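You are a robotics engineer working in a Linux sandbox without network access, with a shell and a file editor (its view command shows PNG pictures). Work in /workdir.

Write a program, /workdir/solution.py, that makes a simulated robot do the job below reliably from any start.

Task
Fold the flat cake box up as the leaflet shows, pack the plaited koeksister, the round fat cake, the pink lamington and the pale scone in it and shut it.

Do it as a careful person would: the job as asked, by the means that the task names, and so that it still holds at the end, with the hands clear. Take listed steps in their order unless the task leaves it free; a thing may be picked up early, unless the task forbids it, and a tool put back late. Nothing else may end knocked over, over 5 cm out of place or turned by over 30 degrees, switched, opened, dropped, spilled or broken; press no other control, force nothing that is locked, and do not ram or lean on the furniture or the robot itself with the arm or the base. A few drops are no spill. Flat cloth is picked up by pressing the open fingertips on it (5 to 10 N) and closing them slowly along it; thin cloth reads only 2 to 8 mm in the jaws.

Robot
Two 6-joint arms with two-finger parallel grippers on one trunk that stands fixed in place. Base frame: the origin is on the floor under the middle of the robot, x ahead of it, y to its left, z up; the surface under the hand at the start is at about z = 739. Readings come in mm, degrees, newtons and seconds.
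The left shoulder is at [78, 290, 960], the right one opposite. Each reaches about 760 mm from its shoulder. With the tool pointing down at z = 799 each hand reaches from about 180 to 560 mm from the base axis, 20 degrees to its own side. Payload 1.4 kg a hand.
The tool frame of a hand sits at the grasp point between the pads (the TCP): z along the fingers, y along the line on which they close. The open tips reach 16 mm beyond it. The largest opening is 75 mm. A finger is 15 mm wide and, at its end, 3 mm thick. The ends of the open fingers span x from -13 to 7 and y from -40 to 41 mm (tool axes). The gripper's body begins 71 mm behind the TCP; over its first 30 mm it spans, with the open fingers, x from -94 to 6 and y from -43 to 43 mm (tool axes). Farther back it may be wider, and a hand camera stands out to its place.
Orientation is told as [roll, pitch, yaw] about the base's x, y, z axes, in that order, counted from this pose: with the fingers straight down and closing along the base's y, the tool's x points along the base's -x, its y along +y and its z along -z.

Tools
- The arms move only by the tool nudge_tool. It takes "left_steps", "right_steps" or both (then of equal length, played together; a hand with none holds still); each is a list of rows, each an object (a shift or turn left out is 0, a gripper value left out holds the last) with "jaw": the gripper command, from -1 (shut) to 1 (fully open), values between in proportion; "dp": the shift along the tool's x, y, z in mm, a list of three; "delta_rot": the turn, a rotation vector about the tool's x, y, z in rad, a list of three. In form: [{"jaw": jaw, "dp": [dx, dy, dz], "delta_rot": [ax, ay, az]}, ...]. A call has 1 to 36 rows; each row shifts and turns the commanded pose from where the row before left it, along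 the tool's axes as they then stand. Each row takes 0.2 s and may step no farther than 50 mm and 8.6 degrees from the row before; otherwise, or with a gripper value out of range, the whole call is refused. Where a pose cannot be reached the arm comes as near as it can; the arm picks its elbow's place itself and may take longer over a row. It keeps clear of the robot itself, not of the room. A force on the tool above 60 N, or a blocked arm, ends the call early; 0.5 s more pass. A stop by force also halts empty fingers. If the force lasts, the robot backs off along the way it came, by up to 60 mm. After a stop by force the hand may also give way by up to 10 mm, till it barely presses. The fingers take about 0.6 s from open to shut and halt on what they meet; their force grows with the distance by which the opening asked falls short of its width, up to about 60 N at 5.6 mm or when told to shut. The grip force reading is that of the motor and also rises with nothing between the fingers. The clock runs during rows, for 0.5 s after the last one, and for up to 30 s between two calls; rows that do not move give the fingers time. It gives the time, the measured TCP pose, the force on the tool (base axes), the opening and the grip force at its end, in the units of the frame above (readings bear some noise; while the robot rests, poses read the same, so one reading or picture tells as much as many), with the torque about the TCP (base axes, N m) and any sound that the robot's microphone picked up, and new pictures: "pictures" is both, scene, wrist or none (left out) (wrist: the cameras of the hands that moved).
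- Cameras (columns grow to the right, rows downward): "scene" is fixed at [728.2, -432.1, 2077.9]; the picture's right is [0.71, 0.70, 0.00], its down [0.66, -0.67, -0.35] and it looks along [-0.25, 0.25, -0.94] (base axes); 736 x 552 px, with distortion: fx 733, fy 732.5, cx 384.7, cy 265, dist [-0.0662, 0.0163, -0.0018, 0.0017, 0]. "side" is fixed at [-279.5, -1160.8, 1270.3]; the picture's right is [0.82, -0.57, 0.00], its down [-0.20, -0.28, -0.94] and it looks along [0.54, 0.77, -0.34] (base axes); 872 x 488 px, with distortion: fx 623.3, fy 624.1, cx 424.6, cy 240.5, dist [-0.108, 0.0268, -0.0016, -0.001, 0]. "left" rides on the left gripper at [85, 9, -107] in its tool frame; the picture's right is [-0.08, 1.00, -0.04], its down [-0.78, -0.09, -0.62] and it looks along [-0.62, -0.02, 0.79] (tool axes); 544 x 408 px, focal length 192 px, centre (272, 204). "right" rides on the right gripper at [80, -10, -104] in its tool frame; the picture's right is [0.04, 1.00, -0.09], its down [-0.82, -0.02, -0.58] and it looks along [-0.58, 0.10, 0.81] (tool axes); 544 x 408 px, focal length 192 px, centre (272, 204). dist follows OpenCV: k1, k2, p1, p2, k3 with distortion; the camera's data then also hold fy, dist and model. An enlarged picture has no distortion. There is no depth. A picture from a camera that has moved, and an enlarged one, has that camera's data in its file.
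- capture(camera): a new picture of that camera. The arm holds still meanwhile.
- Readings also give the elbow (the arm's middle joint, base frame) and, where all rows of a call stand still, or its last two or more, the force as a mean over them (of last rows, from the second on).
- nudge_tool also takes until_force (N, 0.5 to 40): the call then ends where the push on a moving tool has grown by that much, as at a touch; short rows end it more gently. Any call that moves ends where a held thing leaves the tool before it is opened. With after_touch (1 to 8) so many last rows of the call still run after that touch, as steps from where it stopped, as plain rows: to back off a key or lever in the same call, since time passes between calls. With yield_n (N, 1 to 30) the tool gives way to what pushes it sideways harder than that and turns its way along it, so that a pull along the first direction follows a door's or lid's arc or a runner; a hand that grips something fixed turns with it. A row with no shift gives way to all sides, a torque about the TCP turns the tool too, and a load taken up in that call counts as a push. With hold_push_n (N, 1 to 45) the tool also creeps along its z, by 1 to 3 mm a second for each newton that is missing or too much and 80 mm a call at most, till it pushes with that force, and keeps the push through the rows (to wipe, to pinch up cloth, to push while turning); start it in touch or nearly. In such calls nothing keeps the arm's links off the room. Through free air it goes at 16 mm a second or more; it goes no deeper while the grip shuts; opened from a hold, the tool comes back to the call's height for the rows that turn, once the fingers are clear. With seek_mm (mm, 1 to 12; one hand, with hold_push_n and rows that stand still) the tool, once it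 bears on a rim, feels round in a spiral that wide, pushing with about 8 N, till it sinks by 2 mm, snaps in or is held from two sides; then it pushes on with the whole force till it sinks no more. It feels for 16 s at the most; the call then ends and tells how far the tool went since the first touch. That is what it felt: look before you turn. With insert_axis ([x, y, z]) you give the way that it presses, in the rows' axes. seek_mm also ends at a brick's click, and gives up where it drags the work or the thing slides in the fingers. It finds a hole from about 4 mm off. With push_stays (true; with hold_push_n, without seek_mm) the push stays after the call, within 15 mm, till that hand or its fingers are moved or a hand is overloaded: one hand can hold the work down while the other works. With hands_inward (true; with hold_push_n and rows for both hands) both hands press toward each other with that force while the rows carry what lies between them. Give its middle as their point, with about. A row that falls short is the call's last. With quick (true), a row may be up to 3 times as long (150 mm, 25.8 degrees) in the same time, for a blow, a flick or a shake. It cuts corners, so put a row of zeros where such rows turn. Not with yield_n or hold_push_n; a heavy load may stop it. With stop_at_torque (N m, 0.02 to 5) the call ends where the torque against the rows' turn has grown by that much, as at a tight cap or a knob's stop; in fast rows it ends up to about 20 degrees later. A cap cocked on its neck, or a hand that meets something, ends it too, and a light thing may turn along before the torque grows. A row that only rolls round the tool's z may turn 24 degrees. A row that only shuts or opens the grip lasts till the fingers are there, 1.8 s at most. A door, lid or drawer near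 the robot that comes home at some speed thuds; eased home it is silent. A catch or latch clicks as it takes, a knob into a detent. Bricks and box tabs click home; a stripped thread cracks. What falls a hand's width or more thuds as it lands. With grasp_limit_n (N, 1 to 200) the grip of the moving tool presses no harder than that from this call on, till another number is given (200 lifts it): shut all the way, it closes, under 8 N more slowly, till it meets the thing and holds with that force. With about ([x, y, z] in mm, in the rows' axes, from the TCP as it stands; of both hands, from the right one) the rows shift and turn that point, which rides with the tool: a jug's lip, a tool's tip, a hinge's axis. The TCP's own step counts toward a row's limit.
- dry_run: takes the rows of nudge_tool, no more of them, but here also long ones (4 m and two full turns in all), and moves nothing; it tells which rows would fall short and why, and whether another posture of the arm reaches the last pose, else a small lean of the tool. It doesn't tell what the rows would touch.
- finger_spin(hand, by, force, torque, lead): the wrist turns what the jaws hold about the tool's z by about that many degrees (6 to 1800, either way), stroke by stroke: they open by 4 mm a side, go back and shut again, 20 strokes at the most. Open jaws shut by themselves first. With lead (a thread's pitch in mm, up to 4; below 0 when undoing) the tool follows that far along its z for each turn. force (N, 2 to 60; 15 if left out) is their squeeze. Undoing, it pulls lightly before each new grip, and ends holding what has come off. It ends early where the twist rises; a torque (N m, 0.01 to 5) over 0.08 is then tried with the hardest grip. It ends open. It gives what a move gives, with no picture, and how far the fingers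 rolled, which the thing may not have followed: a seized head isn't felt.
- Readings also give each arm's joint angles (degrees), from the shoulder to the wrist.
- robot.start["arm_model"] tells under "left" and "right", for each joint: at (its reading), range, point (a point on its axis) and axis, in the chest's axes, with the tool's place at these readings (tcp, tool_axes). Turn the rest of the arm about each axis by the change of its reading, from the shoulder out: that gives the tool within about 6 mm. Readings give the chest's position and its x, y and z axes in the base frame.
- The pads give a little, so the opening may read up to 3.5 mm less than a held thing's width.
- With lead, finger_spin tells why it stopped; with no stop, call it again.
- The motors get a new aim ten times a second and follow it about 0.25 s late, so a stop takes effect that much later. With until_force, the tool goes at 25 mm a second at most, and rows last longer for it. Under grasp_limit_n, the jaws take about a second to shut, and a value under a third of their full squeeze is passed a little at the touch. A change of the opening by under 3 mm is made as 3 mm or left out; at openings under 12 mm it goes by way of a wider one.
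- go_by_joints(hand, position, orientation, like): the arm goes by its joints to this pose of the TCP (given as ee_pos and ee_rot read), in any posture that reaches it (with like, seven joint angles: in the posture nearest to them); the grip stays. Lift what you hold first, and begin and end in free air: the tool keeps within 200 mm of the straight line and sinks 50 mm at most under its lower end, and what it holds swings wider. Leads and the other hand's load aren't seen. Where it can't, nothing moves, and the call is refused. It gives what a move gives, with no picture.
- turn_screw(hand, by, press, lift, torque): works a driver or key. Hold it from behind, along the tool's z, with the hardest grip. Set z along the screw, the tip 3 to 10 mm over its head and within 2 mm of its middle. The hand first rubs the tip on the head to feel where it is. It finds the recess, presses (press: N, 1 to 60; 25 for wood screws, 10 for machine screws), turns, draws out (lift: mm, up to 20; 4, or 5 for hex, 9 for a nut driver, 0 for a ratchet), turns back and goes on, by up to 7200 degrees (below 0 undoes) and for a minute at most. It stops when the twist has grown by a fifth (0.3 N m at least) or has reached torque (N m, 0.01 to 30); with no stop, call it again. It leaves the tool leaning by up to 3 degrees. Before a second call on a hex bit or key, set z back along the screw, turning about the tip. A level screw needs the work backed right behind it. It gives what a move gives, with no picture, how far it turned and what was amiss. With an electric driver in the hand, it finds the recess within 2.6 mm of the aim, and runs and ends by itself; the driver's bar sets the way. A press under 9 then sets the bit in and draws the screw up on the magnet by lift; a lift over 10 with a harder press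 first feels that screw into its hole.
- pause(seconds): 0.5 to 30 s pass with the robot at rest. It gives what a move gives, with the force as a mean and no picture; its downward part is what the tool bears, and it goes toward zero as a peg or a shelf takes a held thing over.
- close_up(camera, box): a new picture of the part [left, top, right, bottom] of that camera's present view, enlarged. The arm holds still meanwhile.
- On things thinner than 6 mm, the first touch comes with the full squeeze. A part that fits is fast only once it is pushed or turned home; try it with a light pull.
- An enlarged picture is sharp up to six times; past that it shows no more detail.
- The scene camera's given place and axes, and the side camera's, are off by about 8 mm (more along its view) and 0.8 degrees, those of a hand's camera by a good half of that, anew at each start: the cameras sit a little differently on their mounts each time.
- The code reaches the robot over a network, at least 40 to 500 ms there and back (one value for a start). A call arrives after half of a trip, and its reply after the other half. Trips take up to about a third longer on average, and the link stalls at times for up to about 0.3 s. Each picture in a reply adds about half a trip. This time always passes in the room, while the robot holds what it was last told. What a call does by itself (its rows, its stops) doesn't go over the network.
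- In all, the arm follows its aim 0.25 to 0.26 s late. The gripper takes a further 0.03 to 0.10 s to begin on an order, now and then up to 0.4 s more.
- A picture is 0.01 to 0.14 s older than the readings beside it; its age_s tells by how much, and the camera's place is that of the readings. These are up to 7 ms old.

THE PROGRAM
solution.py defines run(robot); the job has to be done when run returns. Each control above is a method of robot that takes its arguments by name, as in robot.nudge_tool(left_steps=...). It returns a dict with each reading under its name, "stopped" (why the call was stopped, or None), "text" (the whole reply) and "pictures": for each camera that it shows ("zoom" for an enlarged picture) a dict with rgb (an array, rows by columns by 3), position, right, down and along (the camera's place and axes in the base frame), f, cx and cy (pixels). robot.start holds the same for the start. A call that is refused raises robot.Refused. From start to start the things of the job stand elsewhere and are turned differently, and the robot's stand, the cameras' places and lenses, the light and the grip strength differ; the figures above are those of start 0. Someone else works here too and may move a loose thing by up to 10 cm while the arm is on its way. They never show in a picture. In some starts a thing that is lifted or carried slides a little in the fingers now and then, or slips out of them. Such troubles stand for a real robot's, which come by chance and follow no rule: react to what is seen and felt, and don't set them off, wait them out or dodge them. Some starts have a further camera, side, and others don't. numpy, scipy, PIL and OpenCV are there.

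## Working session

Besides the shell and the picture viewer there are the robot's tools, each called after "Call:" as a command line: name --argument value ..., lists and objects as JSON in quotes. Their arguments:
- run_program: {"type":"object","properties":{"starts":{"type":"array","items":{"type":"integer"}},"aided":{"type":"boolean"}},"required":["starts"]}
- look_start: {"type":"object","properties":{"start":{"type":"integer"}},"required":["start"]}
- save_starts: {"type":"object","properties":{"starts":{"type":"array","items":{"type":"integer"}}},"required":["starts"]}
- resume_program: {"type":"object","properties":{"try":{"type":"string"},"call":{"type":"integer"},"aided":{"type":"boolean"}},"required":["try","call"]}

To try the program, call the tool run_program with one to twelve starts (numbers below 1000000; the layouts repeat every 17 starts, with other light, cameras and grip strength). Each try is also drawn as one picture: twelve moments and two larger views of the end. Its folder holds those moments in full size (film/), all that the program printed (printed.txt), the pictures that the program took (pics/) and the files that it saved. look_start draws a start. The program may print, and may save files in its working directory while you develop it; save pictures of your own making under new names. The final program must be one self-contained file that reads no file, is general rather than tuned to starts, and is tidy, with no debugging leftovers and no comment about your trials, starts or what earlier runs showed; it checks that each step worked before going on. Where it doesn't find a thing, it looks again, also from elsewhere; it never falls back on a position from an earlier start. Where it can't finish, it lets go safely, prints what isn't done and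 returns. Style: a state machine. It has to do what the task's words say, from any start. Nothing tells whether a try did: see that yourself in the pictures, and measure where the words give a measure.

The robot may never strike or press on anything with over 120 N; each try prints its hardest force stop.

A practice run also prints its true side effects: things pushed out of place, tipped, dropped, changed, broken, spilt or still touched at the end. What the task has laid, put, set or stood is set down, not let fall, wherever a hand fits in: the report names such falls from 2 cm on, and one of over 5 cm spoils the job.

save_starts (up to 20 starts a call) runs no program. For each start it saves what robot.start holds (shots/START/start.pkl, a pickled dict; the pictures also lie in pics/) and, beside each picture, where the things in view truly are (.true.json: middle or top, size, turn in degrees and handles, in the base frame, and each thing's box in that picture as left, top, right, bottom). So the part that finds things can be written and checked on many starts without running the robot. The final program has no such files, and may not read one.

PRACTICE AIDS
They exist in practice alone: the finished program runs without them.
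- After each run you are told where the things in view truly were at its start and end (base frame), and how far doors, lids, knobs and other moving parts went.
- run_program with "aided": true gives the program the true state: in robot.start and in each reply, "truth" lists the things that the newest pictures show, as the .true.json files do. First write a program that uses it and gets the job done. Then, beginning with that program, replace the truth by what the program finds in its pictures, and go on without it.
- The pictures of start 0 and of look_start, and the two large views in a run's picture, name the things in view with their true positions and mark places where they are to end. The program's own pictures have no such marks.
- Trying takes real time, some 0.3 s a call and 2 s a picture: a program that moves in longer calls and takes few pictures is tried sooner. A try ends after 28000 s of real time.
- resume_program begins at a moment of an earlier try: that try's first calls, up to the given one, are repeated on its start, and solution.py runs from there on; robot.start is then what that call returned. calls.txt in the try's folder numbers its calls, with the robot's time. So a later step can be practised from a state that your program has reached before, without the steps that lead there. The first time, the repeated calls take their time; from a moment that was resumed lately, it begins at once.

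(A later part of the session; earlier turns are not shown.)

```bash
cd /workdir/dev; cat k3_motion.py
```

```text
# ---------------------------------------------------------------- moving the arms

SIDES = ("left", "right")
TIP = np.array([0.5, 0.0, 16.0])
FULL_OPENING, FULL_GRIP = 75.0, 200
JOINT_GIVE = np.degrees(1 / np.array([80.0, 80.0, 80.0, 12.0, 12.0, 11.0]))
JOINT_PLAY = np.array([0.1, 0.37, 0.25, 0.25, 0.27, 0.2])
PLATFORM_CORNER = np.array([168.0, 873.0])
ERROR_MEAN = np.r_[np.zeros(6), 0.05, 0.04, 0.45, 0.6, 0, 0, 0, 0, -0.8, 0, np.zeros(6)]
ERROR_SPREAD = np.r_[0.3, 0.7, 0.7, 2, 2, 3, 0.03, 0.03, 0.15, 0.3, 15, 15, 10, 0.4, 0.7, 1.5, 3, 3, 3, 0.35, 0.35, 0.35]

# A place on a hand's way: its true pose, its opening (None: as before), and the force with which a part of it pushes.
Step = namedtuple("Step", "pose opening force part", defaults=(None, (0, 0, 0), TIP))
Block = namedtuple("Block", "pose half")


class Trouble(Exception):
    """A step did not work out."""


def attitude(back, pitch=0.0, roll=0.0):
    """Tool axes with the camera side toward the bearing back; pitch swings the tips away from that side."""
    return turn(Z, back + 180) @ TOOL_DOWN @ turn(X, roll) @ turn(Y, -pitch)


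def placed(R, point, part=TIP):
    """The tool pose that puts this part of the hand at the point."""
    return pose(R, np.asarray(point, float) - R @ part)


def backed(T, distance):
    return shifted(T, -distance * T[:3, 2])


def block_gap(balls, blocks):
    if not blocks:
        return np.inf
    poses, halves = map(np.array, zip(*blocks))
    over = np.abs((balls[None, :, :3] - poses[:, None, :3, 3]) @ poses[:, :3, :3]) - halves[:, None]
    return (np.linalg.norm(np.maximum(over, 0), axis=2) + np.minimum(over.max(2), 0) - balls[:, 3]).min()


class Arm:
    """One arm: what it reads, what it was last told, and how its readings differ from the truth."""

    def __init__(self, side, reply):
        self.side = side
        self.note(reply)
        self.opening = FULL_OPENING
        self.play, self.droop = JOINT_PLAY, np.zeros(6)
        self.halt()
        self.lens = View(reply["pictures"][side])
        self.told_mount = inv(self.reading) @ self.lens.told
        self.set_errors(np.zeros(len(ERROR_SPREAD)))

    def set_errors(self, errors):
        """Joint offsets, sag of the joints, and misplacement of the arm's foot and of its camera."""
        self.errors = errors
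        values = ERROR_MEAN + errors * ERROR_SPREAD
        self.offsets, self.sag = values[:6], np.r_[0, values[6:10], 0]
        self.foot = pose(p=ARM_FOOT[self.side]) @ small_pose(values[10:16]) @ pose(p=-ARM_FOOT[self.side])
        self.mount = self.told_mount @ small_pose(values[16:22])

    def note(self, reply):
        R = Rotation.from_euler("xyz", reply[self.side + "_ee_rot"], degrees=True).as_matrix() @ TOOL_DOWN
        self.reading = pose(R, reply[self.side + "_ee_pos"])
        self.q = inverse(self.side, self.reading)[0]
        self.force = np.array(reply[self.side + "_wrist_force"], float)
        self.width, self.grip = reply[self.side + "_width"], reply[self.side + "_grasp_force"]

    def halt(self):
        """After a stop, the motors aim at where they are."""
        self.command, self.aim, self.lead = self.reading, self.q, np.zeros(6)

    def true(self, q, load=0.0):
        """The true pose of the tool at these joint readings."""
        return self.foot @ forward(self.side, q + self.offsets + self.sag * (weight_torques(self.side, q) - load))[0]

    @property
    def pose(self):
        return self.true(self.q, (self.aim - self.q) / JOINT_GIVE)

    def joints(self, step):
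        """The joint readings to aim at for a step, and their least distance from a limit."""
        true = inv(self.foot) @ step.pose
        q, margin = inverse(self.side, true)
        aim = q - self.offsets - self.sag * weight_torques(self.side, q)
        if np.any(step.force):
            _, points, axes = forward(self.side, q)
            aim += (JOINT_GIVE + self.sag) * (np.cross(axes, apply(true, step.part) - points) @ step.force) / 1000
        spare = min((aim - JOINT_LOW).min(), (JOINT_HIGH - aim).min())
        return np.clip(aim, JOINT_LOW, JOINT_HIGH), spare if margin > -6 else min(spare, margin)

    def aim_at(self, step):
        if self.joints(Step(step.pose))[1] < -1.5:
            raise Trouble("the %s arm can't reach %s" % (self.side, step.pose[:3, 3].round()))
        return self.joints(step)[0]

    def row(self, aim, opening):
        """The row that takes the joints to aim, leading each by what its friction holds back."""
        self.lead = np.clip(self.lead + 1.5 * (aim - self.aim), self.droop - self.play, self.droop + self.play)
        command = forward(self.side, aim + self.lead)[0]
        step = inv(self.command) @ command
        self.command, self.aim, self.opening = command, aim, opening
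        return {"dp": step[:3, 3].tolist(), "delta_rot": log_rot(step[:3, :3]).tolist(),
                "jaw": float(np.clip(2 * opening / FULL_OPENING - 1, -1, 1))}

    def balls(self, q, opening):
        true = q + self.offsets + self.sag * weight_torques(self.side, q)
        balls = arm_balls(self.side, true, hand_balls(opening, self.mount))
        return np.c_[apply(self.foot, balls[:, :3]), balls[:, 3]]

    def platform_gap(self, balls):
        """How far the arm, beyond its upper link, keeps from the plate that the arms stand on."""
        over = apply(inv(self.foot), balls[:-8, :3])[:, ::2] - PLATFORM_CORNER
        return (np.linalg.norm(np.maximum(over, 0), axis=1) + np.minimum(over.max(1), 0) - balls[:-8, 3]).min()


class Rig:
    """Both arms and the cameras."""

    def __init__(self, robot):
        self.robot = robot
        self.reply = robot.start
        self.arms = {side: Arm(side, robot.start) for side in SIDES}
        self.left, self.right = self.arms["left"], self.arms["right"]

    def other(self, arm):
        return self.left if arm is self.right else self.right

    def call(self, tool, **arguments):
        self.reply = getattr(self.robot, tool)(**arguments)
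        if "left_ee_pos" in self.reply:
            for arm in self.arms.values():
                arm.note(self.reply)
        return self.reply

    def play(self, arm, stops, speed, rest=0, **options):
        """Take an arm through stops (six joints and the opening), at no more than speed mm a row."""
        path = [np.r_[arm.aim, arm.opening]]
        for stop in stops:
            fine = np.linspace(path[-1], stop, 9)
            poses = [forward(arm.side, q)[0] for q in fine]
            costs = np.cumsum([0] + [max(np.divide(gap(a, b), (speed, min(7.2, speed / 2)))) + 1e-6
                                     for a, b in zip(poses, poses[1:])])
            shares = np.interp(np.linspace(0, costs[-1], int(costs[-1]) + 2)[1:], costs, np.linspace(0, 1, 9))
            path += list(fine[0] + shares[:, None] * (stop - fine[0]))
        path = path[1:] + path[-1:] * rest
        for first in range(0, len(path), 36):
            rows = [arm.row(stop[:6], stop[6]) for stop in path[first:first + 36]]
            reply = self.call("nudge_tool", **{arm.side + "_steps": rows}, **options)
            if reply["stopped"] or "out of reach" in reply["text"]:
                arm.halt()
                raise Trouble("the %s arm stopped: %s" % (arm.side, reply["stopped"] or "out of reach"))

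    def move(self, arm, steps, speed=25.0, opening=None, rest=0, **options):
        """Take a hand through steps along straight lines; an opening given here holds from the start and for all."""
        arm.opening = arm.opening if opening is None else opening
        stops = [np.r_[arm.aim, arm.opening]]
        for step in steps:
            a, b = forward(arm.side, stops[-1])[0], forward(arm.side, arm.aim_at(step))[0]
            count = int(max(np.divide(gap(a, b), (0.97 * speed, 0.97 * min(7.2, speed / 2))))) + 1
            goal = step.opening if opening is None and step.opening is not None else stops[-1][6]
            stops += [np.r_[inverse(arm.side, blend(a, b, s))[0], stops[-1][6] + s * (goal - stops[-1][6])]
                      for s in np.arange(1, count + 1) / count]
        self.play(arm, stops[1:] or stops, speed, rest, **options)

    def guide(self, arm, steps, strain=30.0, **options):
        """Take a hand through steps against a light load, making up each time for how far it has stayed behind."""
        boost = arm.aim - arm.q
        for step in steps:
            goal = arm.aim_at(step)
            self.play(arm, [np.r_[goal + boost, arm.opening if step.opening is None else step.opening]], 12, **options)
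            boost += 0.8 * (goal - arm.q)
            log('  strain',gap(forward(arm.side, arm.aim)[0], arm.reading)[0],'lag',gap(forward(arm.side, goal)[0], arm.reading)[0])
            if gap(forward(arm.side, goal + boost)[0], arm.reading)[0] > strain:
                self.play(arm, [np.r_[arm.q, arm.opening]], 12)
                raise Trouble("something holds the %s hand back" % arm.side)

    def wait(self, seconds):
        self.call("pause", seconds=seconds)

    def look(self, camera, box=None):
        if box is None:
            view = View(self.call("capture", camera=camera)["pictures"][camera])
        else:
            view = View(self.call("close_up", camera=camera, box=[int(v) for v in box])["pictures"]["zoom"])
        if camera in SIDES:
            view.pose = self.arms[camera].pose @ self.arms[camera].mount
        return view


class Room:
    """What the arms must keep clear of, and the ways round it."""

    MARGIN = 22.0

    def __init__(self, rig, box):
        self.rig, self.box = rig, box
        self.fixtures = []
        self.random = np.random.default_rng(0)

    def gauge(self, arm, opening, without=()):
        """A function that tells how far the arm, at given joints, is from everything but the named panels."""
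        other = self.rig.other(arm)
        neighbour = other.balls(other.q, other.width)
        neighbour = neighbour[(neighbour[:, 3] > 6) | (np.arange(len(neighbour)) % 4 == 0)]
        blocks = self.fixtures + [block for name, block in self.box.blocks().items() if name not in without]

        def clearance(q):
            balls = arm.balls(q, opening)
            return min(block_gap(balls, blocks), (balls[:, 2] - balls[:, 3]).min() - self.box.pose[2, 3],
                       ball_gap(balls, neighbour) - 10, arm.platform_gap(balls) - 5)
        return clearance

    def detours(self, arm, start, goal):
        """Lists of joint stops between start and goal, the plainest first."""
        def raised(q, height):
            return inverse(arm.side, shifted(forward(arm.side, q)[0], height * Z))[0]

        yield []
        for height in (35, 70, 120, 190):
            yield [raised((start + goal) / 2, height)]
            yield [raised(start, height)]
            yield [raised(goal, height)]
            yield [raised(start, height), raised(goal, height)]
        for _ in range(120):
            ends = [raised(q, self.random.uniform(0, 200)) for q in (start, goal)]
            yield [q + self.random.normal(0, (15, 15, 15, 25, 25, 20)) for q in ends]

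    def route(self, arm, goal, opening):
        """Joint stops that lead to the goal; the margin tapers off toward ends that are close to something."""
        clearance = self.gauge(arm, opening)
        ends = np.array([clearance(arm.aim), clearance(goal)])
        best = (-np.inf, None)
        for vias in self.detours(arm, arm.aim, goal):
            stops = np.array([arm.aim, *(np.clip(q, JOINT_LOW + 2, JOINT_HIGH - 2) for q in vias), goal])
            lengths = np.cumsum([0, *np.linalg.norm(np.diff(stops, axis=0) * (6, 4, 5, 3, 3, 2), axis=1)])
            worst = np.inf
            for s in self.random.permutation(np.arange(8, lengths[-1], 16)):
                need = min(self.MARGIN, *(ends - 3 + 0.15 * np.maximum(np.array([s, lengths[-1] - s]) - 40, 0)))
                worst = min(worst, clearance(np.array([np.interp(s, lengths, joint) for joint in stops.T])) - need)
                if worst <= best[0]:
                    break
            if worst > best[0]:
                best = (worst, stops[1:])
            if worst >= 0:
                break
        if best[0] < -10:
            raise Trouble("the %s arm finds no free way" % arm.side)
        return best[1]

    def go(self, arm, step, speed=42.0, **options):
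        """Take a hand through free air to a step."""
        stops = self.route(arm, arm.aim_at(step), max(arm.width, step.opening or 0))
        arm.opening = arm.opening if step.opening is None else step.opening
        self.rig.play(arm, [np.r_[q, arm.opening] for q in stops], speed, **options)

    def ease(self, arm, steps, without=()):
        """How comfortably the arm can take these steps; below 0 it can't. The fingers may touch anything."""
        plans = [arm.joints(step) for step in steps]
        ease = min(margin for _, margin in plans)
        if ease < 0:
            return ease - 100
        other = self.rig.other(arm)
        neighbour = other.balls(other.q, other.width)
        blocks = self.fixtures + [block for name, block in self.box.blocks().items() if name not in without]
        raised = [block for block in blocks if block.pose[2, 3] > self.box.pose[2, 3] + 2 * CARD]
        for step, (aim, _) in zip(steps, plans):
            balls, asked = (arm.balls(q, step.opening or 0) for q in (arm.joints(Step(step.pose))[0], aim))
            fingers, body = np.split(balls, [2 * len(FINGER_BALLS)])
            ease = min(ease, max(0.5, 8 + block_gap(fingers, raised)))
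            ease = min(ease, arm.platform_gap(balls) - 6, arm.platform_gap(asked) - 6, ball_gap(balls, neighbour) - 12,
                       2 * block_gap(body, blocks) - 4, 2 * ((body[:, 2] - body[:, 3]).min() - self.box.pose[2, 3]) - 10)
        return ease
```

```bash
cd /workdir/dev; cat k5_fold.py
```

```text
# ---------------------------------------------------------------- folding card

INNER, MIDDLE, OUTER = -1, 0, 1
PITCHES = (0, 10, -10, 20, 30)
# For each crease: the places along it, and the pitches of the hand, from which to choose.
STANCES = {"near side": ((0, 25, -25), PITCHES), "far side": ((0, 25, -25), PITCHES), "flap": ((0, 25, -25), PITCHES),
           "near wing": ((-15, -30, 0), PITCHES), "far wing": ((15, 30, 0), PITCHES), "top": ((0,), (23,)),
           "bottom": ((-22,), PITCHES), "front": ((0,), (23, 12, 0))}


class Stance:
    """How a hand stands at a crease. The frame has x along the crease, y toward the panel's edge, z up from the table."""

    def __init__(self, frame, back, pitch):
        self.frame, self.axes = frame, attitude(back, pitch)
        self.tip = TIP + 5.5 * np.clip(pitch / 5, -1, 1) * X

    def step(self, y, z, roll, width=0.0, finger=MIDDLE, inward=0.0, down=0.0):
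        """One fingertip at (y, z), the hand leaning inward by roll, and pushing inward and down with so many newtons."""
        part = self.tip + finger * width / 2 * self.axes[1]
        return Step(self.frame @ placed(turn(X, roll) @ self.axes, (0, y, z), part), width,
                    self.frame[:3, :3] @ (0, -inward, -down), part)

    def place(self, arm, finger):
        """Where one of the arm's fingertips is now, as (y, z)."""
        return apply(inv(self.frame) @ arm.pose, self.tip + finger * arm.width / 2 * self.axes[1])[1:]


def lineage(name):
    return [name, *lineage(PANELS[name][0])] if PANELS[name][0] else []


def withdrawn(step, distance):
    return Step(backed(step.pose, distance), step.opening)


def above(step, height):
    return Step(shifted(step.pose, height * Z), step.opening)


class Hands:
    """The moves that fold card."""

    def __init__(self, rig, room, box):
        self.rig, self.room, self.box = rig, room, box

    def crease_frame(self, name, along=0.0):
        _, point, axis, outline = PANELS[name]
        middle = point + axis * (along + axis[:2] @ ((outline.min(0) + outline.max(0)) / 2 - point[:2]))
        return self.box.pose @ pose(np.array([axis, cross(Z, axis), Z]).T, middle * (1, 1, 0))

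    def edge(self, name):
        """How far out from its crease, and how high above it, a panel's free edge is."""
        last = {"top": "inner", "front": "top"}.get(name, name)
        _, point, axis, outline = PANELS[last]
        corner = outline[np.argmax(outline @ cross(Z, axis)[:2])]
        return apply(inv(self.crease_frame(name)) @ self.box.frames()[last], (*corner, CARD / 2))[1:] - (0, CARD / 2)

    def expect(self, name, angle):
        self.box.folds.update({"top": 0.35 * angle, "inner": 0.65 * angle} if name == "top" else {name: angle})

    def stance(self, arm, name, steps, choices=None):
        """The easiest way for the arm to stand at a crease and take steps(stance)."""
        (places, pitches, backs), best = (*(choices or STANCES[name]), (180, 0))[:3], (-np.inf, None)
        for (k, along), (m, pitch), back in itertools.product(enumerate(places), enumerate(pitches), backs):
            if best[0] < 14 - 1.5 * (k + m):
                stance = Stance(self.crease_frame(name, along), back, pitch)
                ease = self.room.ease(arm, steps(stance), [n for n in PANELS if name in lineage(n)])
                best = max(best, (min(ease, 14) - 1.5 * (k + m) - 100 * (ease < 0), stance), key=lambda pair: pair[0])
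        if best[0] < -50:
            raise Trouble("the %s hand can't get at the %s" % (arm.side, name))
        log('stance',name,best[0],apply(inv(self.box.pose),best[1].frame[:3,3]),best[1].axes[:,0]*10)
        return best[1]

    def pry(self, arm, name, top=38.0, squeeze=10):
        """Stand one fingertip on the card behind a crease, pinch the panel's edge with the other, and lever it up."""
        reach, height = self.edge(name)
        inside = np.clip(66 - reach, 12, 13 if height < 6 else 45)
        wide = min(FULL_OPENING, inside + reach + 10)
        lean = -np.degrees(1.1 * CARD / (wide - 8))

        def hand(stance, width, roll, down=0.0, inward=0.0):
            return stance.step(-inside, 0 if down else CARD, roll, width, INNER, inward, down)

        stance = self.stance(arm, name, lambda s: [above(hand(s, wide, lean), height + 22), hand(s, wide, lean, 22),
                                                   hand(s, wide, top, 22)])
        way = [(15, 70), (13, 40), (1, 20)] if name == "front" else [(0, height + 25)]
        way = [stance.step(out - inside, z, lean, wide, INNER) for out, z in way]
        self.room.go(arm, way[0], grasp_limit_n=FULL_GRIP)
        self.rig.move(arm, way[1:] + [hand(stance, wide, lean, down) for down in (0, 0.1, 20)], 20, rest=1)
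        for _ in range(6):
            width = arm.width
            self.rig.move(arm, [hand(stance, width - 8, lean, 21)], 20, 0, 3, grasp_limit_n=squeeze)
            if width - arm.width < 0.5 or arm.grip > 0.6 * squeeze:
                break
        if height < 6:
            self.rig.move(arm, [hand(stance, inside + reach, roll, 22) for roll in lean + np.arange(0.5, 7, 0.5)], 20, 0)
        self.rig.move(arm, [hand(stance, arm.width - inside * roll / 55, roll, 22, max(0, roll / 12))
                            for roll in np.linspace(lean + 7, top, 6)], 30, 0)
        self.rig.wait(3)
        inside = -stance.place(arm, INNER)[0]
        self.rig.move(arm, [hand(stance, arm.width + 15, top - 2, 12), hand(stance, FULL_OPENING, top - 9, 10), hand(stance, FULL_OPENING, 15),
                            above(hand(stance, FULL_OPENING, 5), height + 32)], 20, FULL_OPENING, grasp_limit_n=FULL_GRIP)
        self.expect(name, 24 + 0.85 * np.degrees(np.arctan2(height, reach)))

    def take(self, arm, name, later):
        """Take a raised panel by its faces, in a stance that allows the later steps; gives that and the panel's angle."""
        reach, height = self.edge(name)
        now, length = np.degrees(np.arctan2(height, reach)), np.hypot(reach, height)
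        first = min(max(now - 90, -22), now - 56)
        spread = length * sind(90 + first - now)

        def astride(stance):
            return [stance.step(reach + 11, height + 16, first / 3, reach + 18, OUTER),
                    stance.step(reach + 10, height - 6, first * 0.7, (reach + spread) / 2 + 18, OUTER),
                    stance.step(reach + 8 + (height - 4) * sind(first), max(4, 14 + spread * sind(first)), first, spread + 17, OUTER)]

        stance = self.stance(arm, name, lambda s: astride(s) + later(s))
        self.room.go(arm, astride(stance)[0], grasp_limit_n=FULL_GRIP)
        self.rig.move(arm, astride(stance)[1:], 15)
        self.rig.move(arm, [stance.step(-16 * sind(first), CARD / 2 + 16 * cosd(first), first)], 6, 0, 4, grasp_limit_n=30)
        return stance, first + 90

    def flatten(self, arm, name, angle, hold=0):
        """Stand one fingertip on the card, and push a standing panel over toward it with the other."""
        reach, height = self.edge(name)
        inside, top = min(67 - reach, 1.12 * np.hypot(reach, height)), 35.0
        first = np.clip(np.degrees(np.arctan2(height, reach)) - 65, -2, 15)

        def hand(stance, width, roll, down=0.0, inward=0.0):
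            return stance.step(-inside, 0 if down else CARD, roll, width, INNER, inward, down)

        def pushed(stance, fold):
            roll = np.clip(fold - 72, first, top)
            slant = 90 + roll - fold
            touch = np.hypot(reach, height) * sind(slant) if slant > 0 else inside * sind(roll) * np.tan(np.radians(slant))
            return hand(stance, min(FULL_OPENING, inside * cosd(roll) + touch + 1.5), roll, 24, roll / 9)

        stance = self.stance(arm, name, lambda s: [above(hand(s, FULL_OPENING, first), 62), pushed(s, angle)])
        self.room.go(arm, above(hand(stance, FULL_OPENING, first), height + 14), grasp_limit_n=FULL_GRIP)
        self.rig.move(arm, [hand(stance, FULL_OPENING, first, down) for down in (0, 0.1, 20)], 20)
        folds = np.arange(angle, np.degrees(np.arctan2(height, reach)) - 10, -7)[::-1]
        for part in np.array_split(folds, 3):
            self.rig.move(arm, [pushed(stance, fold) for fold in part], 30, grasp_limit_n=15)
        if hold:
            self.rig.wait(hold)
        inside = -stance.place(arm, INNER)[0]
        self.rig.move(arm, [hand(stance, width, top - 3, 12) for width in np.linspace(arm.width, FULL_OPENING, 4)[1:]]
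                      + [hand(stance, FULL_OPENING, 18, 4), hand(stance, FULL_OPENING, 12), above(hand(stance, FULL_OPENING, 8), 62)], 20)
        self.expect(name, 0.57 * angle)

    def swing_ear(self, arm, name, angle, hold=0):
        """Take a standing ear by its faces, press its side wall on the table so that the box stays, and turn it in."""
        side, _, _, outline = PANELS[name]
        corner = np.sign(outline[0])
        sense, now = corner[0] * corner[1], self.box.folds[name]
        hinge = self.box.pose @ pose(turn(PANELS[side][2], min(self.box.folds[side] - 90, -1)), np.r_[corner * (SIDE_X, EAR_Y), 0])
        seat = apply(hinge, (0, -35 * corner[1], 0))

        def hand(fold, down=0.0, yaw=None):
            T = hinge @ placed(attitude(180 + sense * ((fold if yaw is None else yaw) - 90)), 39 * heading(90 * corner[1] + sense * fold) + 34 * Z)
            return Step(T, 50, -down * Z, apply(inv(T), seat))

        last = 0.59 * angle
        first = next((fold for fold in np.arange(max(now, -15), 90, 5) if arm.joints(hand(fold))[1] > 4), now)
        self.room.go(arm, above(hand(now, yaw=first), 34), grasp_limit_n=FULL_GRIP)
        self.rig.move(arm, [hand(now, yaw=first), hand(first)])
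        now = first
        self.rig.move(arm, [], opening=0, rest=4, grasp_limit_n=45)
        for part in np.array_split(np.linspace(now, angle, 21), 4):
            self.rig.move(arm, [hand(fold, 15) for fold in part], opening=0)
        if hold:
            self.rig.wait(hold)
        self.rig.move(arm, [hand(fold, 15) for fold in np.linspace(angle, last, 9)[1:]] + [hand(last)], opening=0)
        self.rig.move(arm, [hand(last)] * 3 + [above(hand(last), 34)], opening=36, grasp_limit_n=FULL_GRIP)
        self.expect(name, 0.58 * angle)

    def hold_down(self, arm, y, lean, force=24):
        """Press the bottom on the table with the shut fingers, the hand leaning toward the lid."""
        def steps(stance):
            return [withdrawn(stance.step(y, CARD, lean), 75)] + [stance.step(y, 0, lean, down=down) for down in (0, force)]

        stance = self.stance(arm, "bottom", steps)
        self.room.go(arm, steps(stance)[0], grasp_limit_n=FULL_GRIP)
        self.rig.move(arm, steps(stance)[1:], 20)
        return steps(stance)[1::-1]

    def tuck(self, arm):
        """Push the raised inner wall over the ears and down with one fingertip, and shut the jaws on the doubled wall."""
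        now = self.box.folds["front"]
        slope = now + self.box.folds["top"] + self.box.folds["inner"]

        def hand(stance, angle, push=0.0):
            front, top = np.interp(angle, (slope, 205), (now, 90)), self.box.folds["top"] + 2 * push
            wall = inv(self.crease_frame("front")) @ self.box.pose @ panel_poses({"front": front, "top": top, "inner": angle - front - top})["inner"]
            _, y, z = apply(wall, (0, PANELS["inner"][1][1] + np.interp(angle, (130, 180, 235), (30, 35, 41)), 0))
            outside = 59 * cosd(front) + np.interp(angle, (200, 235), (17, 6))
            return stance.step(y, z, np.interp(angle, (180, 235), (0, -14)), min(outside - y, FULL_OPENING), INNER, -push * wall[1, 2], -push * wall[2, 2])

        stance = self.stance(arm, "front", lambda s: [above(hand(s, slope), 25), hand(s, 200), s.step(-3.4, 22, 18, down=8)],
                             ((0, -20, 20), PITCHES))
        self.room.go(arm, above(hand(stance, slope), 25), grasp_limit_n=FULL_GRIP)
        for part in np.array_split(np.linspace(slope, 235, 10), 5):
            self.rig.move(arm, [hand(stance, angle, (angle - slope) / 40) for angle in part], 10)
        self.rig.move(arm, [stance.step(-7, 18, -12, down=6)], 4, rest=3, grasp_limit_n=30)
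        z = stance.place(arm, MIDDLE)[1]
        for roll in (0, 9, 18, 27, 36):
            self.rig.move(arm, [stance.step(-3.4 + roll / 4, z, roll, down=8)], 6, rest=3, grasp_limit_n=30)
        self.rig.move(arm, [stance.step(5, z, 33, down=6)], opening=0, rest=2, grasp_limit_n=6)
        self.rig.move(arm, [stance.step(5, z, 33)], opening=70, rest=2, grasp_limit_n=FULL_GRIP)
        snap('side',(0,80,40),300)
        self.rig.move(arm, [stance.step(-3.4, 50, 0), stance.step(-3.4, 95, 0)], 20, 70)

    def press_top(self, arm, force=25):
        """Press on the top of the doubled wall with the ends of both fingers."""
        def steps(back):
            T = self.box.pose @ placed(attitude(back), (0, EAR_Y, HEIGHT + CARD))
            return [above(Step(T, 60), 25), Step(T, 60), Step(T, 60, -force * Z)]

        way = max(map(steps, (90, 270)), key=lambda way: self.room.ease(arm, way))
        self.room.go(arm, way[0], grasp_limit_n=FULL_GRIP)
        self.rig.move(arm, way[1:], 15, rest=2)
        return way[1::-1]

    def hold_front(self, arm):
        """Hold the box by its doubled wall."""
        def steps(stance):
            return [stance.step(-3.4, 85, 0, 36), stance.step(-3.4, 36, 0, 36), stance.step(-3.4, 36, 0, 36, down=6)]

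        stance = self.stance(arm, "front", steps, ((0, -25), (20, 30, 40)))
        self.room.go(arm, steps(stance)[0], grasp_limit_n=FULL_GRIP)
        self.rig.move(arm, steps(stance)[1:2], 15)
        self.rig.move(arm, [], opening=0, rest=4, grasp_limit_n=30)
        self.rig.move(arm, steps(stance)[2:], opening=0)
        return steps(stance)[1::-1]

    def on_lid(self, crease, panel, along, off, **folds):
        """The place (y, z) by a crease of a point that is so far along a panel of the lid, and off its outer face."""
        frame = inv(self.crease_frame(crease)) @ self.box.pose @ panel_poses({**self.box.folds, **folds})[panel]
        return apply(frame, (0, PANELS[panel][1][1] - along, -off))[1:]

    def raise_lid(self, arm, crease=112.0, angle=78.0):
        """Take the raised flap by its faces, crease it, and swing the lid and the back wall up by it."""
        def hand(stance, swing, flap, down=0.0):
            return stance.step(*self.on_lid("flap", "flap", 16, -CARD / 2, back=swing, flap=flap), swing + flap - 90, down=down)

        stance, now = self.take(arm, "flap", lambda s: [hand(s, 0, crease), hand(s, angle, 52)])
        self.rig.move(arm, [hand(stance, 0, flap, 4) for flap in np.linspace(now, crease, 6)], 20, rest=1)
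        self.rig.wait(4)
        self.rig.move(arm, [hand(stance, 0, flap) for flap in np.linspace(crease, 66, 5)], 20)
        for part in np.array_split(np.linspace(0, angle, 12), 3):
            self.rig.move(arm, [hand(stance, swing, max(52, 64 - swing)) for swing in part])
        self.rig.wait(4)
        snap()
        last = 0.52 * angle
        self.rig.move(arm, [hand(stance, swing, 56) for swing in np.linspace(angle, last, 6)])
        self.rig.move(arm, [hand(stance, last, 62)] * 3 + [withdrawn(hand(stance, last, 62), 50)], opening=50, grasp_limit_n=FULL_GRIP)

    def pin_front(self, arm):
        """Hold the box on the table by pressing on the top of its doubled wall, clear of the flap's way."""
        def steps(stance):
            return [stance.step(-3, HEIGHT + z, -52) for z in (25, 10, 3)] + [stance.step(-3, HEIGHT + 3, -52, down=8)]

        stance = self.stance(arm, "front", steps, ((0,), (20, 30, 10)))
        self.room.go(arm, steps(stance)[0], grasp_limit_n=FULL_GRIP)
        self.rig.move(arm, steps(stance)[1:], 10)
        return [steps(stance)[2], stance.step(10, HEIGHT + 8, -52), stance.step(40, HEIGHT + 15, -52)]

    def lower_lid(self, arm, angle=68.0):
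        """Push the lid up with one fingertip and the back wall upright with the other, and roll the lid down."""
        def push(stance, back, lid, along, width=0.0, off=0.0):
            return stance.step(*self.on_lid("back", "lid", along, off, back=back, lid=lid), -66, width, INNER)

        def fork(stance, lid):
            y, z = self.on_lid("back", "lid", 62, 0, back=90, lid=lid) - (0, 36)
            return stance.step(0, 36, -np.degrees(np.arctan2(z, -y)), FULL_OPENING, OUTER)

        now = self.box.folds["back"], self.box.folds["lid"]
        stance = self.stance(arm, "back", lambda s: [push(s, *now, 105, off=22), push(s, 65, 35, 70, 75), fork(s, 30), fork(s, angle)],
                             ((0,), (30, 20, 40)))
        self.room.go(arm, withdrawn(push(stance, *now, 105, off=22), 45), grasp_limit_n=FULL_GRIP)
        self.rig.move(arm, [push(stance, *now, 105, off=22)], 20)
        self.rig.guide(arm, [push(stance, *np.maximum(now, folds), *rest) for *folds, rest in (
            (0, 0, (100,)), (50, 3, (95,)), (60, 15, (88, 40)), (65, 30, (78, 75)), (72, 40, (68, 75)), (82, 36, (62, 75)))]
                       + [fork(stance, lid) for lid in (32, 40, 48, 55, 62, angle, angle)], 45)
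        return stance

    def roll_lid(self, arm, stance, lids):
        def fork(stance, lid):
            y, z = self.on_lid("back", "lid", 68, 0, back=90, lid=lid) - (0, 36)
            return stance.step(0, 36, -np.degrees(np.arctan2(z, -y)), FULL_OPENING, OUTER)

        self.rig.guide(arm, [fork(stance, lid) for lid in lids], 45)

    def tuck_flap(self, arm):
        """Push the flap in with the shut fingers, and lead it down behind the front wall."""
        y, z = self.on_lid("front", "flap", 27, 1.5)
        stance = self.stance(arm, "front", lambda s: [s.step(y + 18, z + 18, -40), s.step(-14, 58, -40)], ((0,), (20, 30, 40)))
        self.room.go(arm, stance.step(y + 18, z + 18, -40), grasp_limit_n=FULL_GRIP)
        way = [(y + 5, z + 5), *np.linspace((y, z), (-14, 76), 5)[1:], (-14, 74), (-13, 66), (-12, 58)]
        self.rig.guide(arm, [stance.step(*place, -40) for place in way], 60)
        return [stance.step(*place, -40) for place in ((-8, 58), (-3, 58), (5, 59), (25, 66))]

    def press_lid(self, arm):
        def steps(stance):
            return [stance.step(-35, z, -15) for z in (120, 85, 72, 62, 54)] + [stance.step(-35, 53, -15, down=8)]

        stance = self.stance(arm, "front", steps, ((0,), (20, 30, 40)))
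        self.room.go(arm, steps(stance)[0], grasp_limit_n=FULL_GRIP)
        for step in steps(stance)[1:] + steps(stance)[3::-3]:
            self.rig.move(arm, [step], 10)

    def drag(self, arm, to):
        """Press both fingertips on the card and slide it toward a pose."""
        start, seat = self.box.pose, placed(attitude(180), (-22, 0, CARD))
        self.room.go(arm, above(Step(start @ seat, FULL_OPENING), 25), grasp_limit_n=FULL_GRIP)
        pull = 2.5 * unit(to[:3, 3] - start[:3, 3]) - 6 * Z
        self.rig.move(arm, [Step(start @ seat), Step(start @ seat, force=-6 * Z)], 20)
        self.rig.move(arm, [Step(blend(start, to, s) @ seat, force=pull) for s in (0.25, 0.5, 0.75, 1)], 15, rest=2)
        self.rig.move(arm, [Step(arm.pose), above(Step(arm.pose), 25)], 20)
```

```bash
cd /workdir/dev; for f in dbg.py x4.py e8.py off.py fake.py res.py mk.sh lg.sh ll.sh lf.sh last.sh mont.py; do echo "#### $f"; cat $f; done
```

```text
#### dbg.py

import pickle as _pk, io as _io, base64 as _b64, zlib as _zl, time as _tm
np.set_printoptions(suppress=True, linewidth=200, precision=1)
_LOG=[];_REC=[];_TRUTH={};_MARKS={};_N=[0];_CAMS={};_STATE=None
def log(*a):
    t=' '.join(f'{x:.1f}' if isinstance(x,float) else str(x) for x in a)
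    if t.startswith('  ') and _LOG: _LOG[-1]+=t[1:]
    else: _LOG.append(t)
def flush():
    open('log.txt','w').write('\n'.join(_LOG)+'\n');_pk.dump(_REC,open('rec.pkl','wb'));_pk.dump(_MARKS,open('marks.pkl','wb'))
_SHORT={'front wall':'front','wall top':'top','inner wall':'inner','back wall':'back','lid':'lid','lid flap':'flap','right side':'near side','left side':'far side','right front ear':'near front ear','left front ear':'far front ear','right back ear':'near back ear','left back ear':'far back ear','right lid wing':'near wing','left lid wing':'far wing'}
_AB={'near side':'nS','far side':'fS','near front ear':'nFE','far front ear':'fFE','near back ear':'nBE','far back ear':'fBE','front':'F','top':'T','inner':'I','back':'B','lid':'L','near wing':'nW','far wing':'fW','flap':'Fl'}
_call0=Rig.call
def true_box():
    b=_TRUTH['flat cake box'];return pose(turn(Z,b['yaw']-180),np.array(b['centre'])-[0,0,1.5])
def true_folds():
    f={v:_TRUTH['flat cake box '+k]['now'] for k,v in _SHORT.items() if 'flat cake box '+k in _TRUTH}
    if 'lid' in f and _TRUTH['flat cake box lid'].get('n',0)>_TRUTH.get('flat cake box back wall',{}).get('n',-1):
        p=apply(inv(true_box()),_TRUTH['flat cake box lid']['centre']);a=f['lid']
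        f['back']=round(np.degrees(np.arctan2(p[2]-1.5,-81.5-p[1])-np.arctan2(76*sind(a),51.2+76*cosd(a))),1)
    return f
_SHOWN={}
def _call(self,tool,**kw):
    r=_call0(self,tool,**kw);_N[0]+=1
    tr={t['name']:dict(t,n=_N[0]) for t in (r.get('truth') or [])};_TRUTH.update(tr)
    _REC.append(dict(n=_N[0],t=r.get('t'),tool=tool,kw={k:v for k,v in kw.items() if 'steps' not in k},truth=dict(_TRUTH),fresh=list(tr),text=r['text'],arms={s:dict(q=a.q,aim=a.aim,lead=a.lead,pose=a.pose,mount=a.mount,force=a.force,width=a.width,errors=a.errors) for s,a in self.arms.items()}))
    if tool not in('capture','close_up'):
        s=f"#{_N[0]} t{r['t']:.0f}"
        B=true_box() if 'flat cake box' in _TRUTH else job.box.pose if getattr(globals().get('job'),'box',None) else np.eye(4)
        for h,a in self.arms.items():
            if h+'_steps' in kw or kw.get('hand')==h: s+=f" {h[0]}{apply(inv(B)@a.pose,TIP).round().astype(int)} F{(a.force@B[:3,:3]).round().astype(int)} w{a.width:.0f}"+(f" g{a.grip:.0f}" if a.grip>1 else '')
        if 'flat cake box' in tr:
            b=tr['flat cake box'];u=f" |{b['centre'][0]:.0f},{b['centre'][1]:.0f} y{wrap(b['yaw']-180):.0f}"+(f" TILT{b['tilt']}" if b.get('tilt') else '')
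            if _SHOWN.get('box')!=u: s+=u;_SHOWN['box']=u
        for k,v in true_folds().items():
            if abs(v-_SHOWN.get(k,0))>0.9: s+=f" {_AB[k]}{v:.0f}";_SHOWN[k]=v
        if r['stopped']: s+=' STOP:'+str(r['stopped'])[:60]
        for l in r['text'].split('\n'):
            if 'sound' in l or 'heard' in l or 'short' in l: s+=' !'+l[:80]
        log(' '.join(s.split()).replace('[ ','['))
    return r
Rig.call=_call
def mark(label):
    class P(_pk.Pickler):
        def persistent_id(s,o):
            if o is job.rig.robot: return ('robot',)
            if o is job.rig.reply: return ('reply',)
            if isinstance(o,type) and o.__module__==__name__: return ('class',o.__name__)
            if isinstance(o,np.ndarray) and o.ndim==3 and o.size>100000: return ('zeros',o.shape)
    f=_io.BytesIO();P(f).dump((job,_TRUTH,_CAMS,_N[0]));_MARKS[label]=(_N[0],_b64.b64encode(_zl.compress(f.getvalue())).decode());log('==',label,_N[0],'cpu',_tm.process_time());flush()
def restore(robot):
    global job
    class U(_pk.Unpickler):
        def persistent_load(s,p): return robot if p[0]=='robot' else robot.start if p[0]=='reply' else globals()[p[1]] if p[0]=='class' else np.zeros(p[1],np.float32)
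    job,t,c,_N[0]=U(_io.BytesIO(_zl.decompress(_b64.b64decode(_STATE)))).load();_TRUTH.update(t);_CAMS.update(c)
    for a in job.rig.arms.values():
        if 'left_ee_pos' in robot.start: a.note(robot.start)
def snap(cam='side',at=(0,0,30),size=420):
    v=_CAMS[cam];p=apply(true_box() if _TRUTH else job.box.pose,at);c=v.project(p);h=size/2*v.focal[0]/np.linalg.norm(p-v.pose[:3,3]);S=np.array(v.rgb.shape[1::-1]);d=h*S/S[0]
    c=np.clip(c,d,S-d);return job.rig.look(cam,np.r_[c-d,c+d])
def run(robot):
    import traceback
    try:
        if _STATE: restore(robot)
        else: _CAMS.update({k:View(v) for k,v in robot.start['pictures'].items()})
        _TRUTH.update({t['name']:t for t in (robot.start.get('truth') or [])})
        main(robot)
    except Exception: log(traceback.format_exc());print(traceback.format_exc()[-300:])
    finally:
        try: mark('end')
        finally: flush()
#### x4.py
CAL={4:{'left':[-0.0004, 0.0348, 0.3041, -1.2733, 0.8955, 1.1917, 0.1279, -0.0123, -0.1614, -0.0587, -0.3336, 0.1451, -0.076, 0.2448, -0.1339, 0.0053, -1.3276, 1.373, -0.7446, 1.6158, 0.3404, -0.4543],
'right':[-0.0248, -0.575, 0.6659, -0.386, 0.2843, 1.0133, -0.3387, 0.3587, 0.3837, 0.4984, -0.1175, 0.1507, -0.0766, -0.1927, 0.5087, -0.1278, -0.3714, -0.0834, 1.0538, -0.0093, 0.3278, -0.7176]}}
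class J: pass
def setup(robot,s=4):
    global job,rig,room,box,hands,L,R
    if not _STATE:
        job=J();job.rig=Rig(robot);job.box=Box(true_box());job.room=Room(job.rig,job.box)
        for h in SIDES: job.rig.arms[h].set_errors(np.array(CAL[s][h]))
    rig,room,box=job.rig,job.room,job.box;hands=Hands(rig,room,box);L,R=rig.left,rig.right;see()
def see():
    if __name__=='sol': return
    z=box.pose[2,3];box.pose=true_box();box.pose[2,3]=z;box.folds.update(true_folds())
#### e8.py
def up(name):
    for k in range(5):
        if np.degrees(np.arctan2(*hands.edge(name)[::-1]))>(32 if name=='top' else 53): break
        hands.pry(R,name);see()
def s0():
    room.go(L,Step(placed(attitude(180),[300,300,940]),0))
    to=pose(p=(385,-205,box.pose[2,3]))
    for k in range(2): hands.drag(R,to);box.pose=to;see()
def side(n):
    up(n);mark(n+' up')
    assert box.folds[n]>50
    for k in range(2):
        if box.folds[n]<92: hands.flatten(R,n,170 if box.folds[n]>66 else 130,5);see()
def s1(): side('near side')
def s2(): side('far side')
def s3():
    for n in('far back ear','near back ear','near front ear','far front ear'): hands.swing_ear(R,n,158,7);see();assert box.folds[n]>65
    snap()
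def s4(): hands.pry(R,'top');see()
def s6(): room.go(L,Step(placed(attitude(180),[300,300,940]),0));hands.tuck(R);see()
def s7(): rig.move(R,hands.press_top(R));see()
def s8(): side('far wing')
def s9(): side('near wing')
def s10():
    to=pose(p=(400,-110,box.pose[2,3]))
    hands.drag(R,to);box.pose=to;see()
    for k in range(2):
        hands.pry(R,'flap') if __name__!='sol' else room.go(R,Step(box.pose@placed(attitude(180),(0,-300,70))))
        box.folds['flap']=42;see();assert box.folds['flap']>10
def s11():
    out=hands.hold_front(L);see();hands.raise_lid(R);box.folds.update(back=38,flap=62);see()
    rig.move(L,out[:1]*3+out[1:],opening=36,grasp_limit_n=FULL_GRIP);see()
def s12(): out=hands.pin_front(L);see();job.st=hands.lower_lid(R);rig.move(L,out,12);box.folds.update(back=88,lid=68);see()
def s13():
    out=hands.tuck_flap(L);box.folds.update(flap=95,lid=80);see()
    job.st.frame=hands.crease_frame('back')
    hands.roll_lid(R,job.st,(74,79,82));rig.guide(L,out,60);snap();hands.roll_lid(R,job.st,(85,88,91,93));rig.wait(4)
def s14():
    T=R.pose
    for d in (0,5,15,40,100): rig.move(R,[Step(shifted(T,(0,-0.4*d,d)))],12)
    rig.wait(20);snap()
def main(robot):
    setup(robot)
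    for k in range(getattr(job,'k',0),15): globals()[f's{k}']();job.k=k+1;mark(f's{k}')
#### off.py
import glob,json,pickle,time,sys,os
for _f in sorted(glob.glob('/workdir/dev/k[0-9]*_*.py')): exec(compile(open(_f).read(),_f,'exec'))
from PIL import Image
np.set_printoptions(suppress=True,linewidth=170,precision=2)
def loadpic(p):
    c=json.load(open(p+'.json'));c['rgb']=np.array(Image.open(p+'.png').convert('RGB'));return c
def truth(s):
    T={}
    for f in glob.glob(f'/workdir/shots/{s}/pics/*.true.json'):
        for t in json.load(open(f))['things']: T[t['name']]=t
    return T
def start(s): return pickle.load(open(f'/workdir/shots/{s}/start.pkl','rb'))
def montage(ims,n,w,out='/workdir/pics/m.png',g=0.75):
    ims=[cv2.resize(np.clip(i,0,255).astype(np.uint8),(w,int(w*i.shape[0]/i.shape[1])),interpolation=cv2.INTER_AREA) for i in ims]
    h=max(i.shape[0] for i in ims);W=np.zeros((h*((len(ims)+n-1)//n),n*w,3),np.uint8)
    for k,i in enumerate(ims): W[(k//n)*h:(k//n)*h+i.shape[0],(k%n)*w:(k%n+1)*w]=i
    Image.fromarray((255*(W/255)**g).astype(np.uint8)).save(out)
def loadrun(d):
    """records of a run; those with a picture get 'pic' (path) """
    d=glob.glob(f'/workdir/runs/{d}*')[0]
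    R=pickle.load(open(d+'/rec.pkl','rb'));fs=sorted(f[:-4] for f in glob.glob(d+'/pics/*.png'))
    rs=[r for r in R if r['tool'] in('capture','close_up')]
    for r,f in zip(rs[::-1],fs[::-1]): r['pic']=f
    return R
def tbox(b): return pose(turn(Z,b['yaw']-180),np.array(b['centre'])-[0,0,1.5])
def loadstate(run,label):
    """job at a mark of a run (classes from the current library)"""
    import io,base64,zlib
    d=glob.glob(f'/workdir/runs/{run}*')[0];n,s=pickle.load(open(d+'/marks.pkl','rb'))[label]
    class J: pass
    class U(pickle.Unpickler):
        def persistent_load(s,p): return None if p[0] in('robot','reply') else globals().get(p[1],J) if p[0]=='class' else np.zeros(p[1],np.float32)
    return U(io.BytesIO(zlib.decompress(base64.b64decode(s)))).load()[0]
def log(*a): pass
def why(room,arm,step,without=()):
    aim,m=arm.joints(step);o=room.rig.other(arm);nb=o.balls(o.q,o.width);b=arm.balls(aim,step.opening or 0);body=b[2*len(FINGER_BALLS):]
    bl=room.fixtures+[k for n,k in room.box.blocks().items() if n not in without]
    return f"q{aim.round().astype(int)} m{m:.0f} plat{arm.platform_gap(b):.0f} oth{ball_gap(b,nb):.0f} blk{block_gap(body,bl):.0f} tab{(body[:,2]-body[:,3]).min()-room.box.pose[2,3]:.0f}"
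#### fake.py
"""Offline smoke test: runs solution.py against a robot that tracks perfectly and touches nothing."""
import runpy,pickle,sys,numpy as np,glob,json,os,copy
from scipy.spatial.transform import Rotation as Ro
s=int(sys.argv[1]) if len(sys.argv)>1 else 4
class Robot:
    class Refused(Exception): pass
    lim=200
    def __init__(r):
        r.start=pickle.load(open(f'/workdir/shots/{s}/start.pkl','rb'));r.start['truth']=[t for f in glob.glob(f'/workdir/shots/{s}/pics/*.true.json') for t in json.load(open(f))['things']]
        r.s=dict(r.start);r.s.update(text='',stopped=None)
    def nudge_tool(r,**k):
        D=np.diag([-1.,1,-1]);r.s=dict(r.s);r.lim=k.get('grasp_limit_n',r.lim)
        for h in('left','right'):
            for row in k.get(h+'_steps',[]):
                assert np.linalg.norm(row['dp'])<=50*(3 if k.get('quick') else 1) and np.degrees(np.linalg.norm(row['delta_rot']))<=8.6*(3 if k.get('quick') else 1),row
                R=Ro.from_euler('xyz',r.s[h+'_ee_rot'],degrees=True).as_matrix()@D
                r.s[h+'_ee_pos']=r.s[h+'_ee_pos']+R@row['dp'];r.s[h+'_ee_rot']=Ro.from_matrix(R@Ro.from_rotvec(row['delta_rot']).as_matrix()@D).as_euler('xyz',degrees=True)
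                r.s[h+'_width']=(row['jaw']+1)*37.5 or 50*(r.lim==10);r.s['t']+=.2
        r.s['t']+=.7;return r.s
    def pause(r,seconds): r.s['t']+=seconds;return r.s
    def capture(r,camera): return r.s
    def close_up(r,camera,box): return dict(r.s,pictures={'zoom':r.s['pictures'][camera]})
os.makedirs('/tmp/fake',exist_ok=True);os.chdir('/tmp/fake')
g={'__name__':'sol'};exec(compile(open('/workdir/solution.py').read(),'/workdir/solution.py','exec'),g);rb=Robot()
if g.get('_STATE'):
    st=rb.start;rb.start={};g['restore'](rb)
    for h,a in g['job'].rig.arms.items():
        rb.s[h+'_ee_pos']=a.command[:3,3];rb.s[h+'_ee_rot']=Ro.from_matrix(a.command[:3,:3]@np.diag([-1.,1,-1])).as_euler('xyz',degrees=True)
    rb.s['truth']=list(g['_TRUTH'].values());rb.start=rb.s
g['run'](rb)
#### res.py
#!/usr/bin/env python3
# dev/res.py RUNPREFIX label : append the state at that mark to solution.py, print try and call
import sys,glob,pickle,os
d=glob.glob(f'/workdir/runs/{sys.argv[1]}*')[0];n,s=pickle.load(open(d+'/marks.pkl','rb'))[sys.argv[2]]
open('/workdir/solution.py','a').write(f'\n_STATE={s!r}\n');print(os.path.basename(d),n,len(s))
#### mk.sh
#!/bin/bash
# dev/mk.sh exp.py : build solution.py from library + debug hooks + experiment (defines main(robot))
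cd /workdir; cat dev/k[0-9]*_*.py dev/dbg.py "$@" > solution.py; python3 -m py_compile solution.py
#### lg.sh
#!/bin/bash
cd /workdir; d=$(dev/last.sh); [ -n "$1" ] && d=$(ls -d runs/$1*|head -1); sed -E 's/ t[0-9]+ / /' $d/log.txt
#### ll.sh
#!/bin/bash
/workdir/dev/lg.sh $1 | grep -v stance | sed -E 's/ w0 g[0-9]+//' | grep -v '^ *[~^]*$' | cut -c1-150
#### lf.sh
#!/bin/bash
/workdir/dev/lg.sh $1 | grep -v stance | grep -E ' (nS|fS|[nf][FB]E|F|T|I|B|L|nW|fW|Fl)-?[0-9]+|^[^#]|\||!|STOP'
#### last.sh
#!/bin/bash
ls -d /workdir/runs/* | sort | tail -1
#### mont.py
import sys
from PIL import Image, ImageDraw
out=sys.argv[1];n=int(sys.argv[2]);w=int(sys.argv[3]);fs=sys.argv[4:]
ims=[Image.open(f).convert('RGB') for f in fs]
h=max(int(w*i.size[1]/i.size[0]) for i in ims)
W=Image.new('RGB',(n*w,h*((len(ims)+n-1)//n)))
for k,(i,f) in enumerate(zip(ims,fs)):
    i=i.resize((w,int(w*i.size[1]/i.size[0])),Image.LANCZOS).point(lambda v:int(255*(v/255)**0.7))
    ImageDraw.Draw(i).text((3,3),f.split('/')[-1],fill=(255,255,0))
    W.paste(i,((k%n)*w,(k//n)*h))
W.save(out)
```

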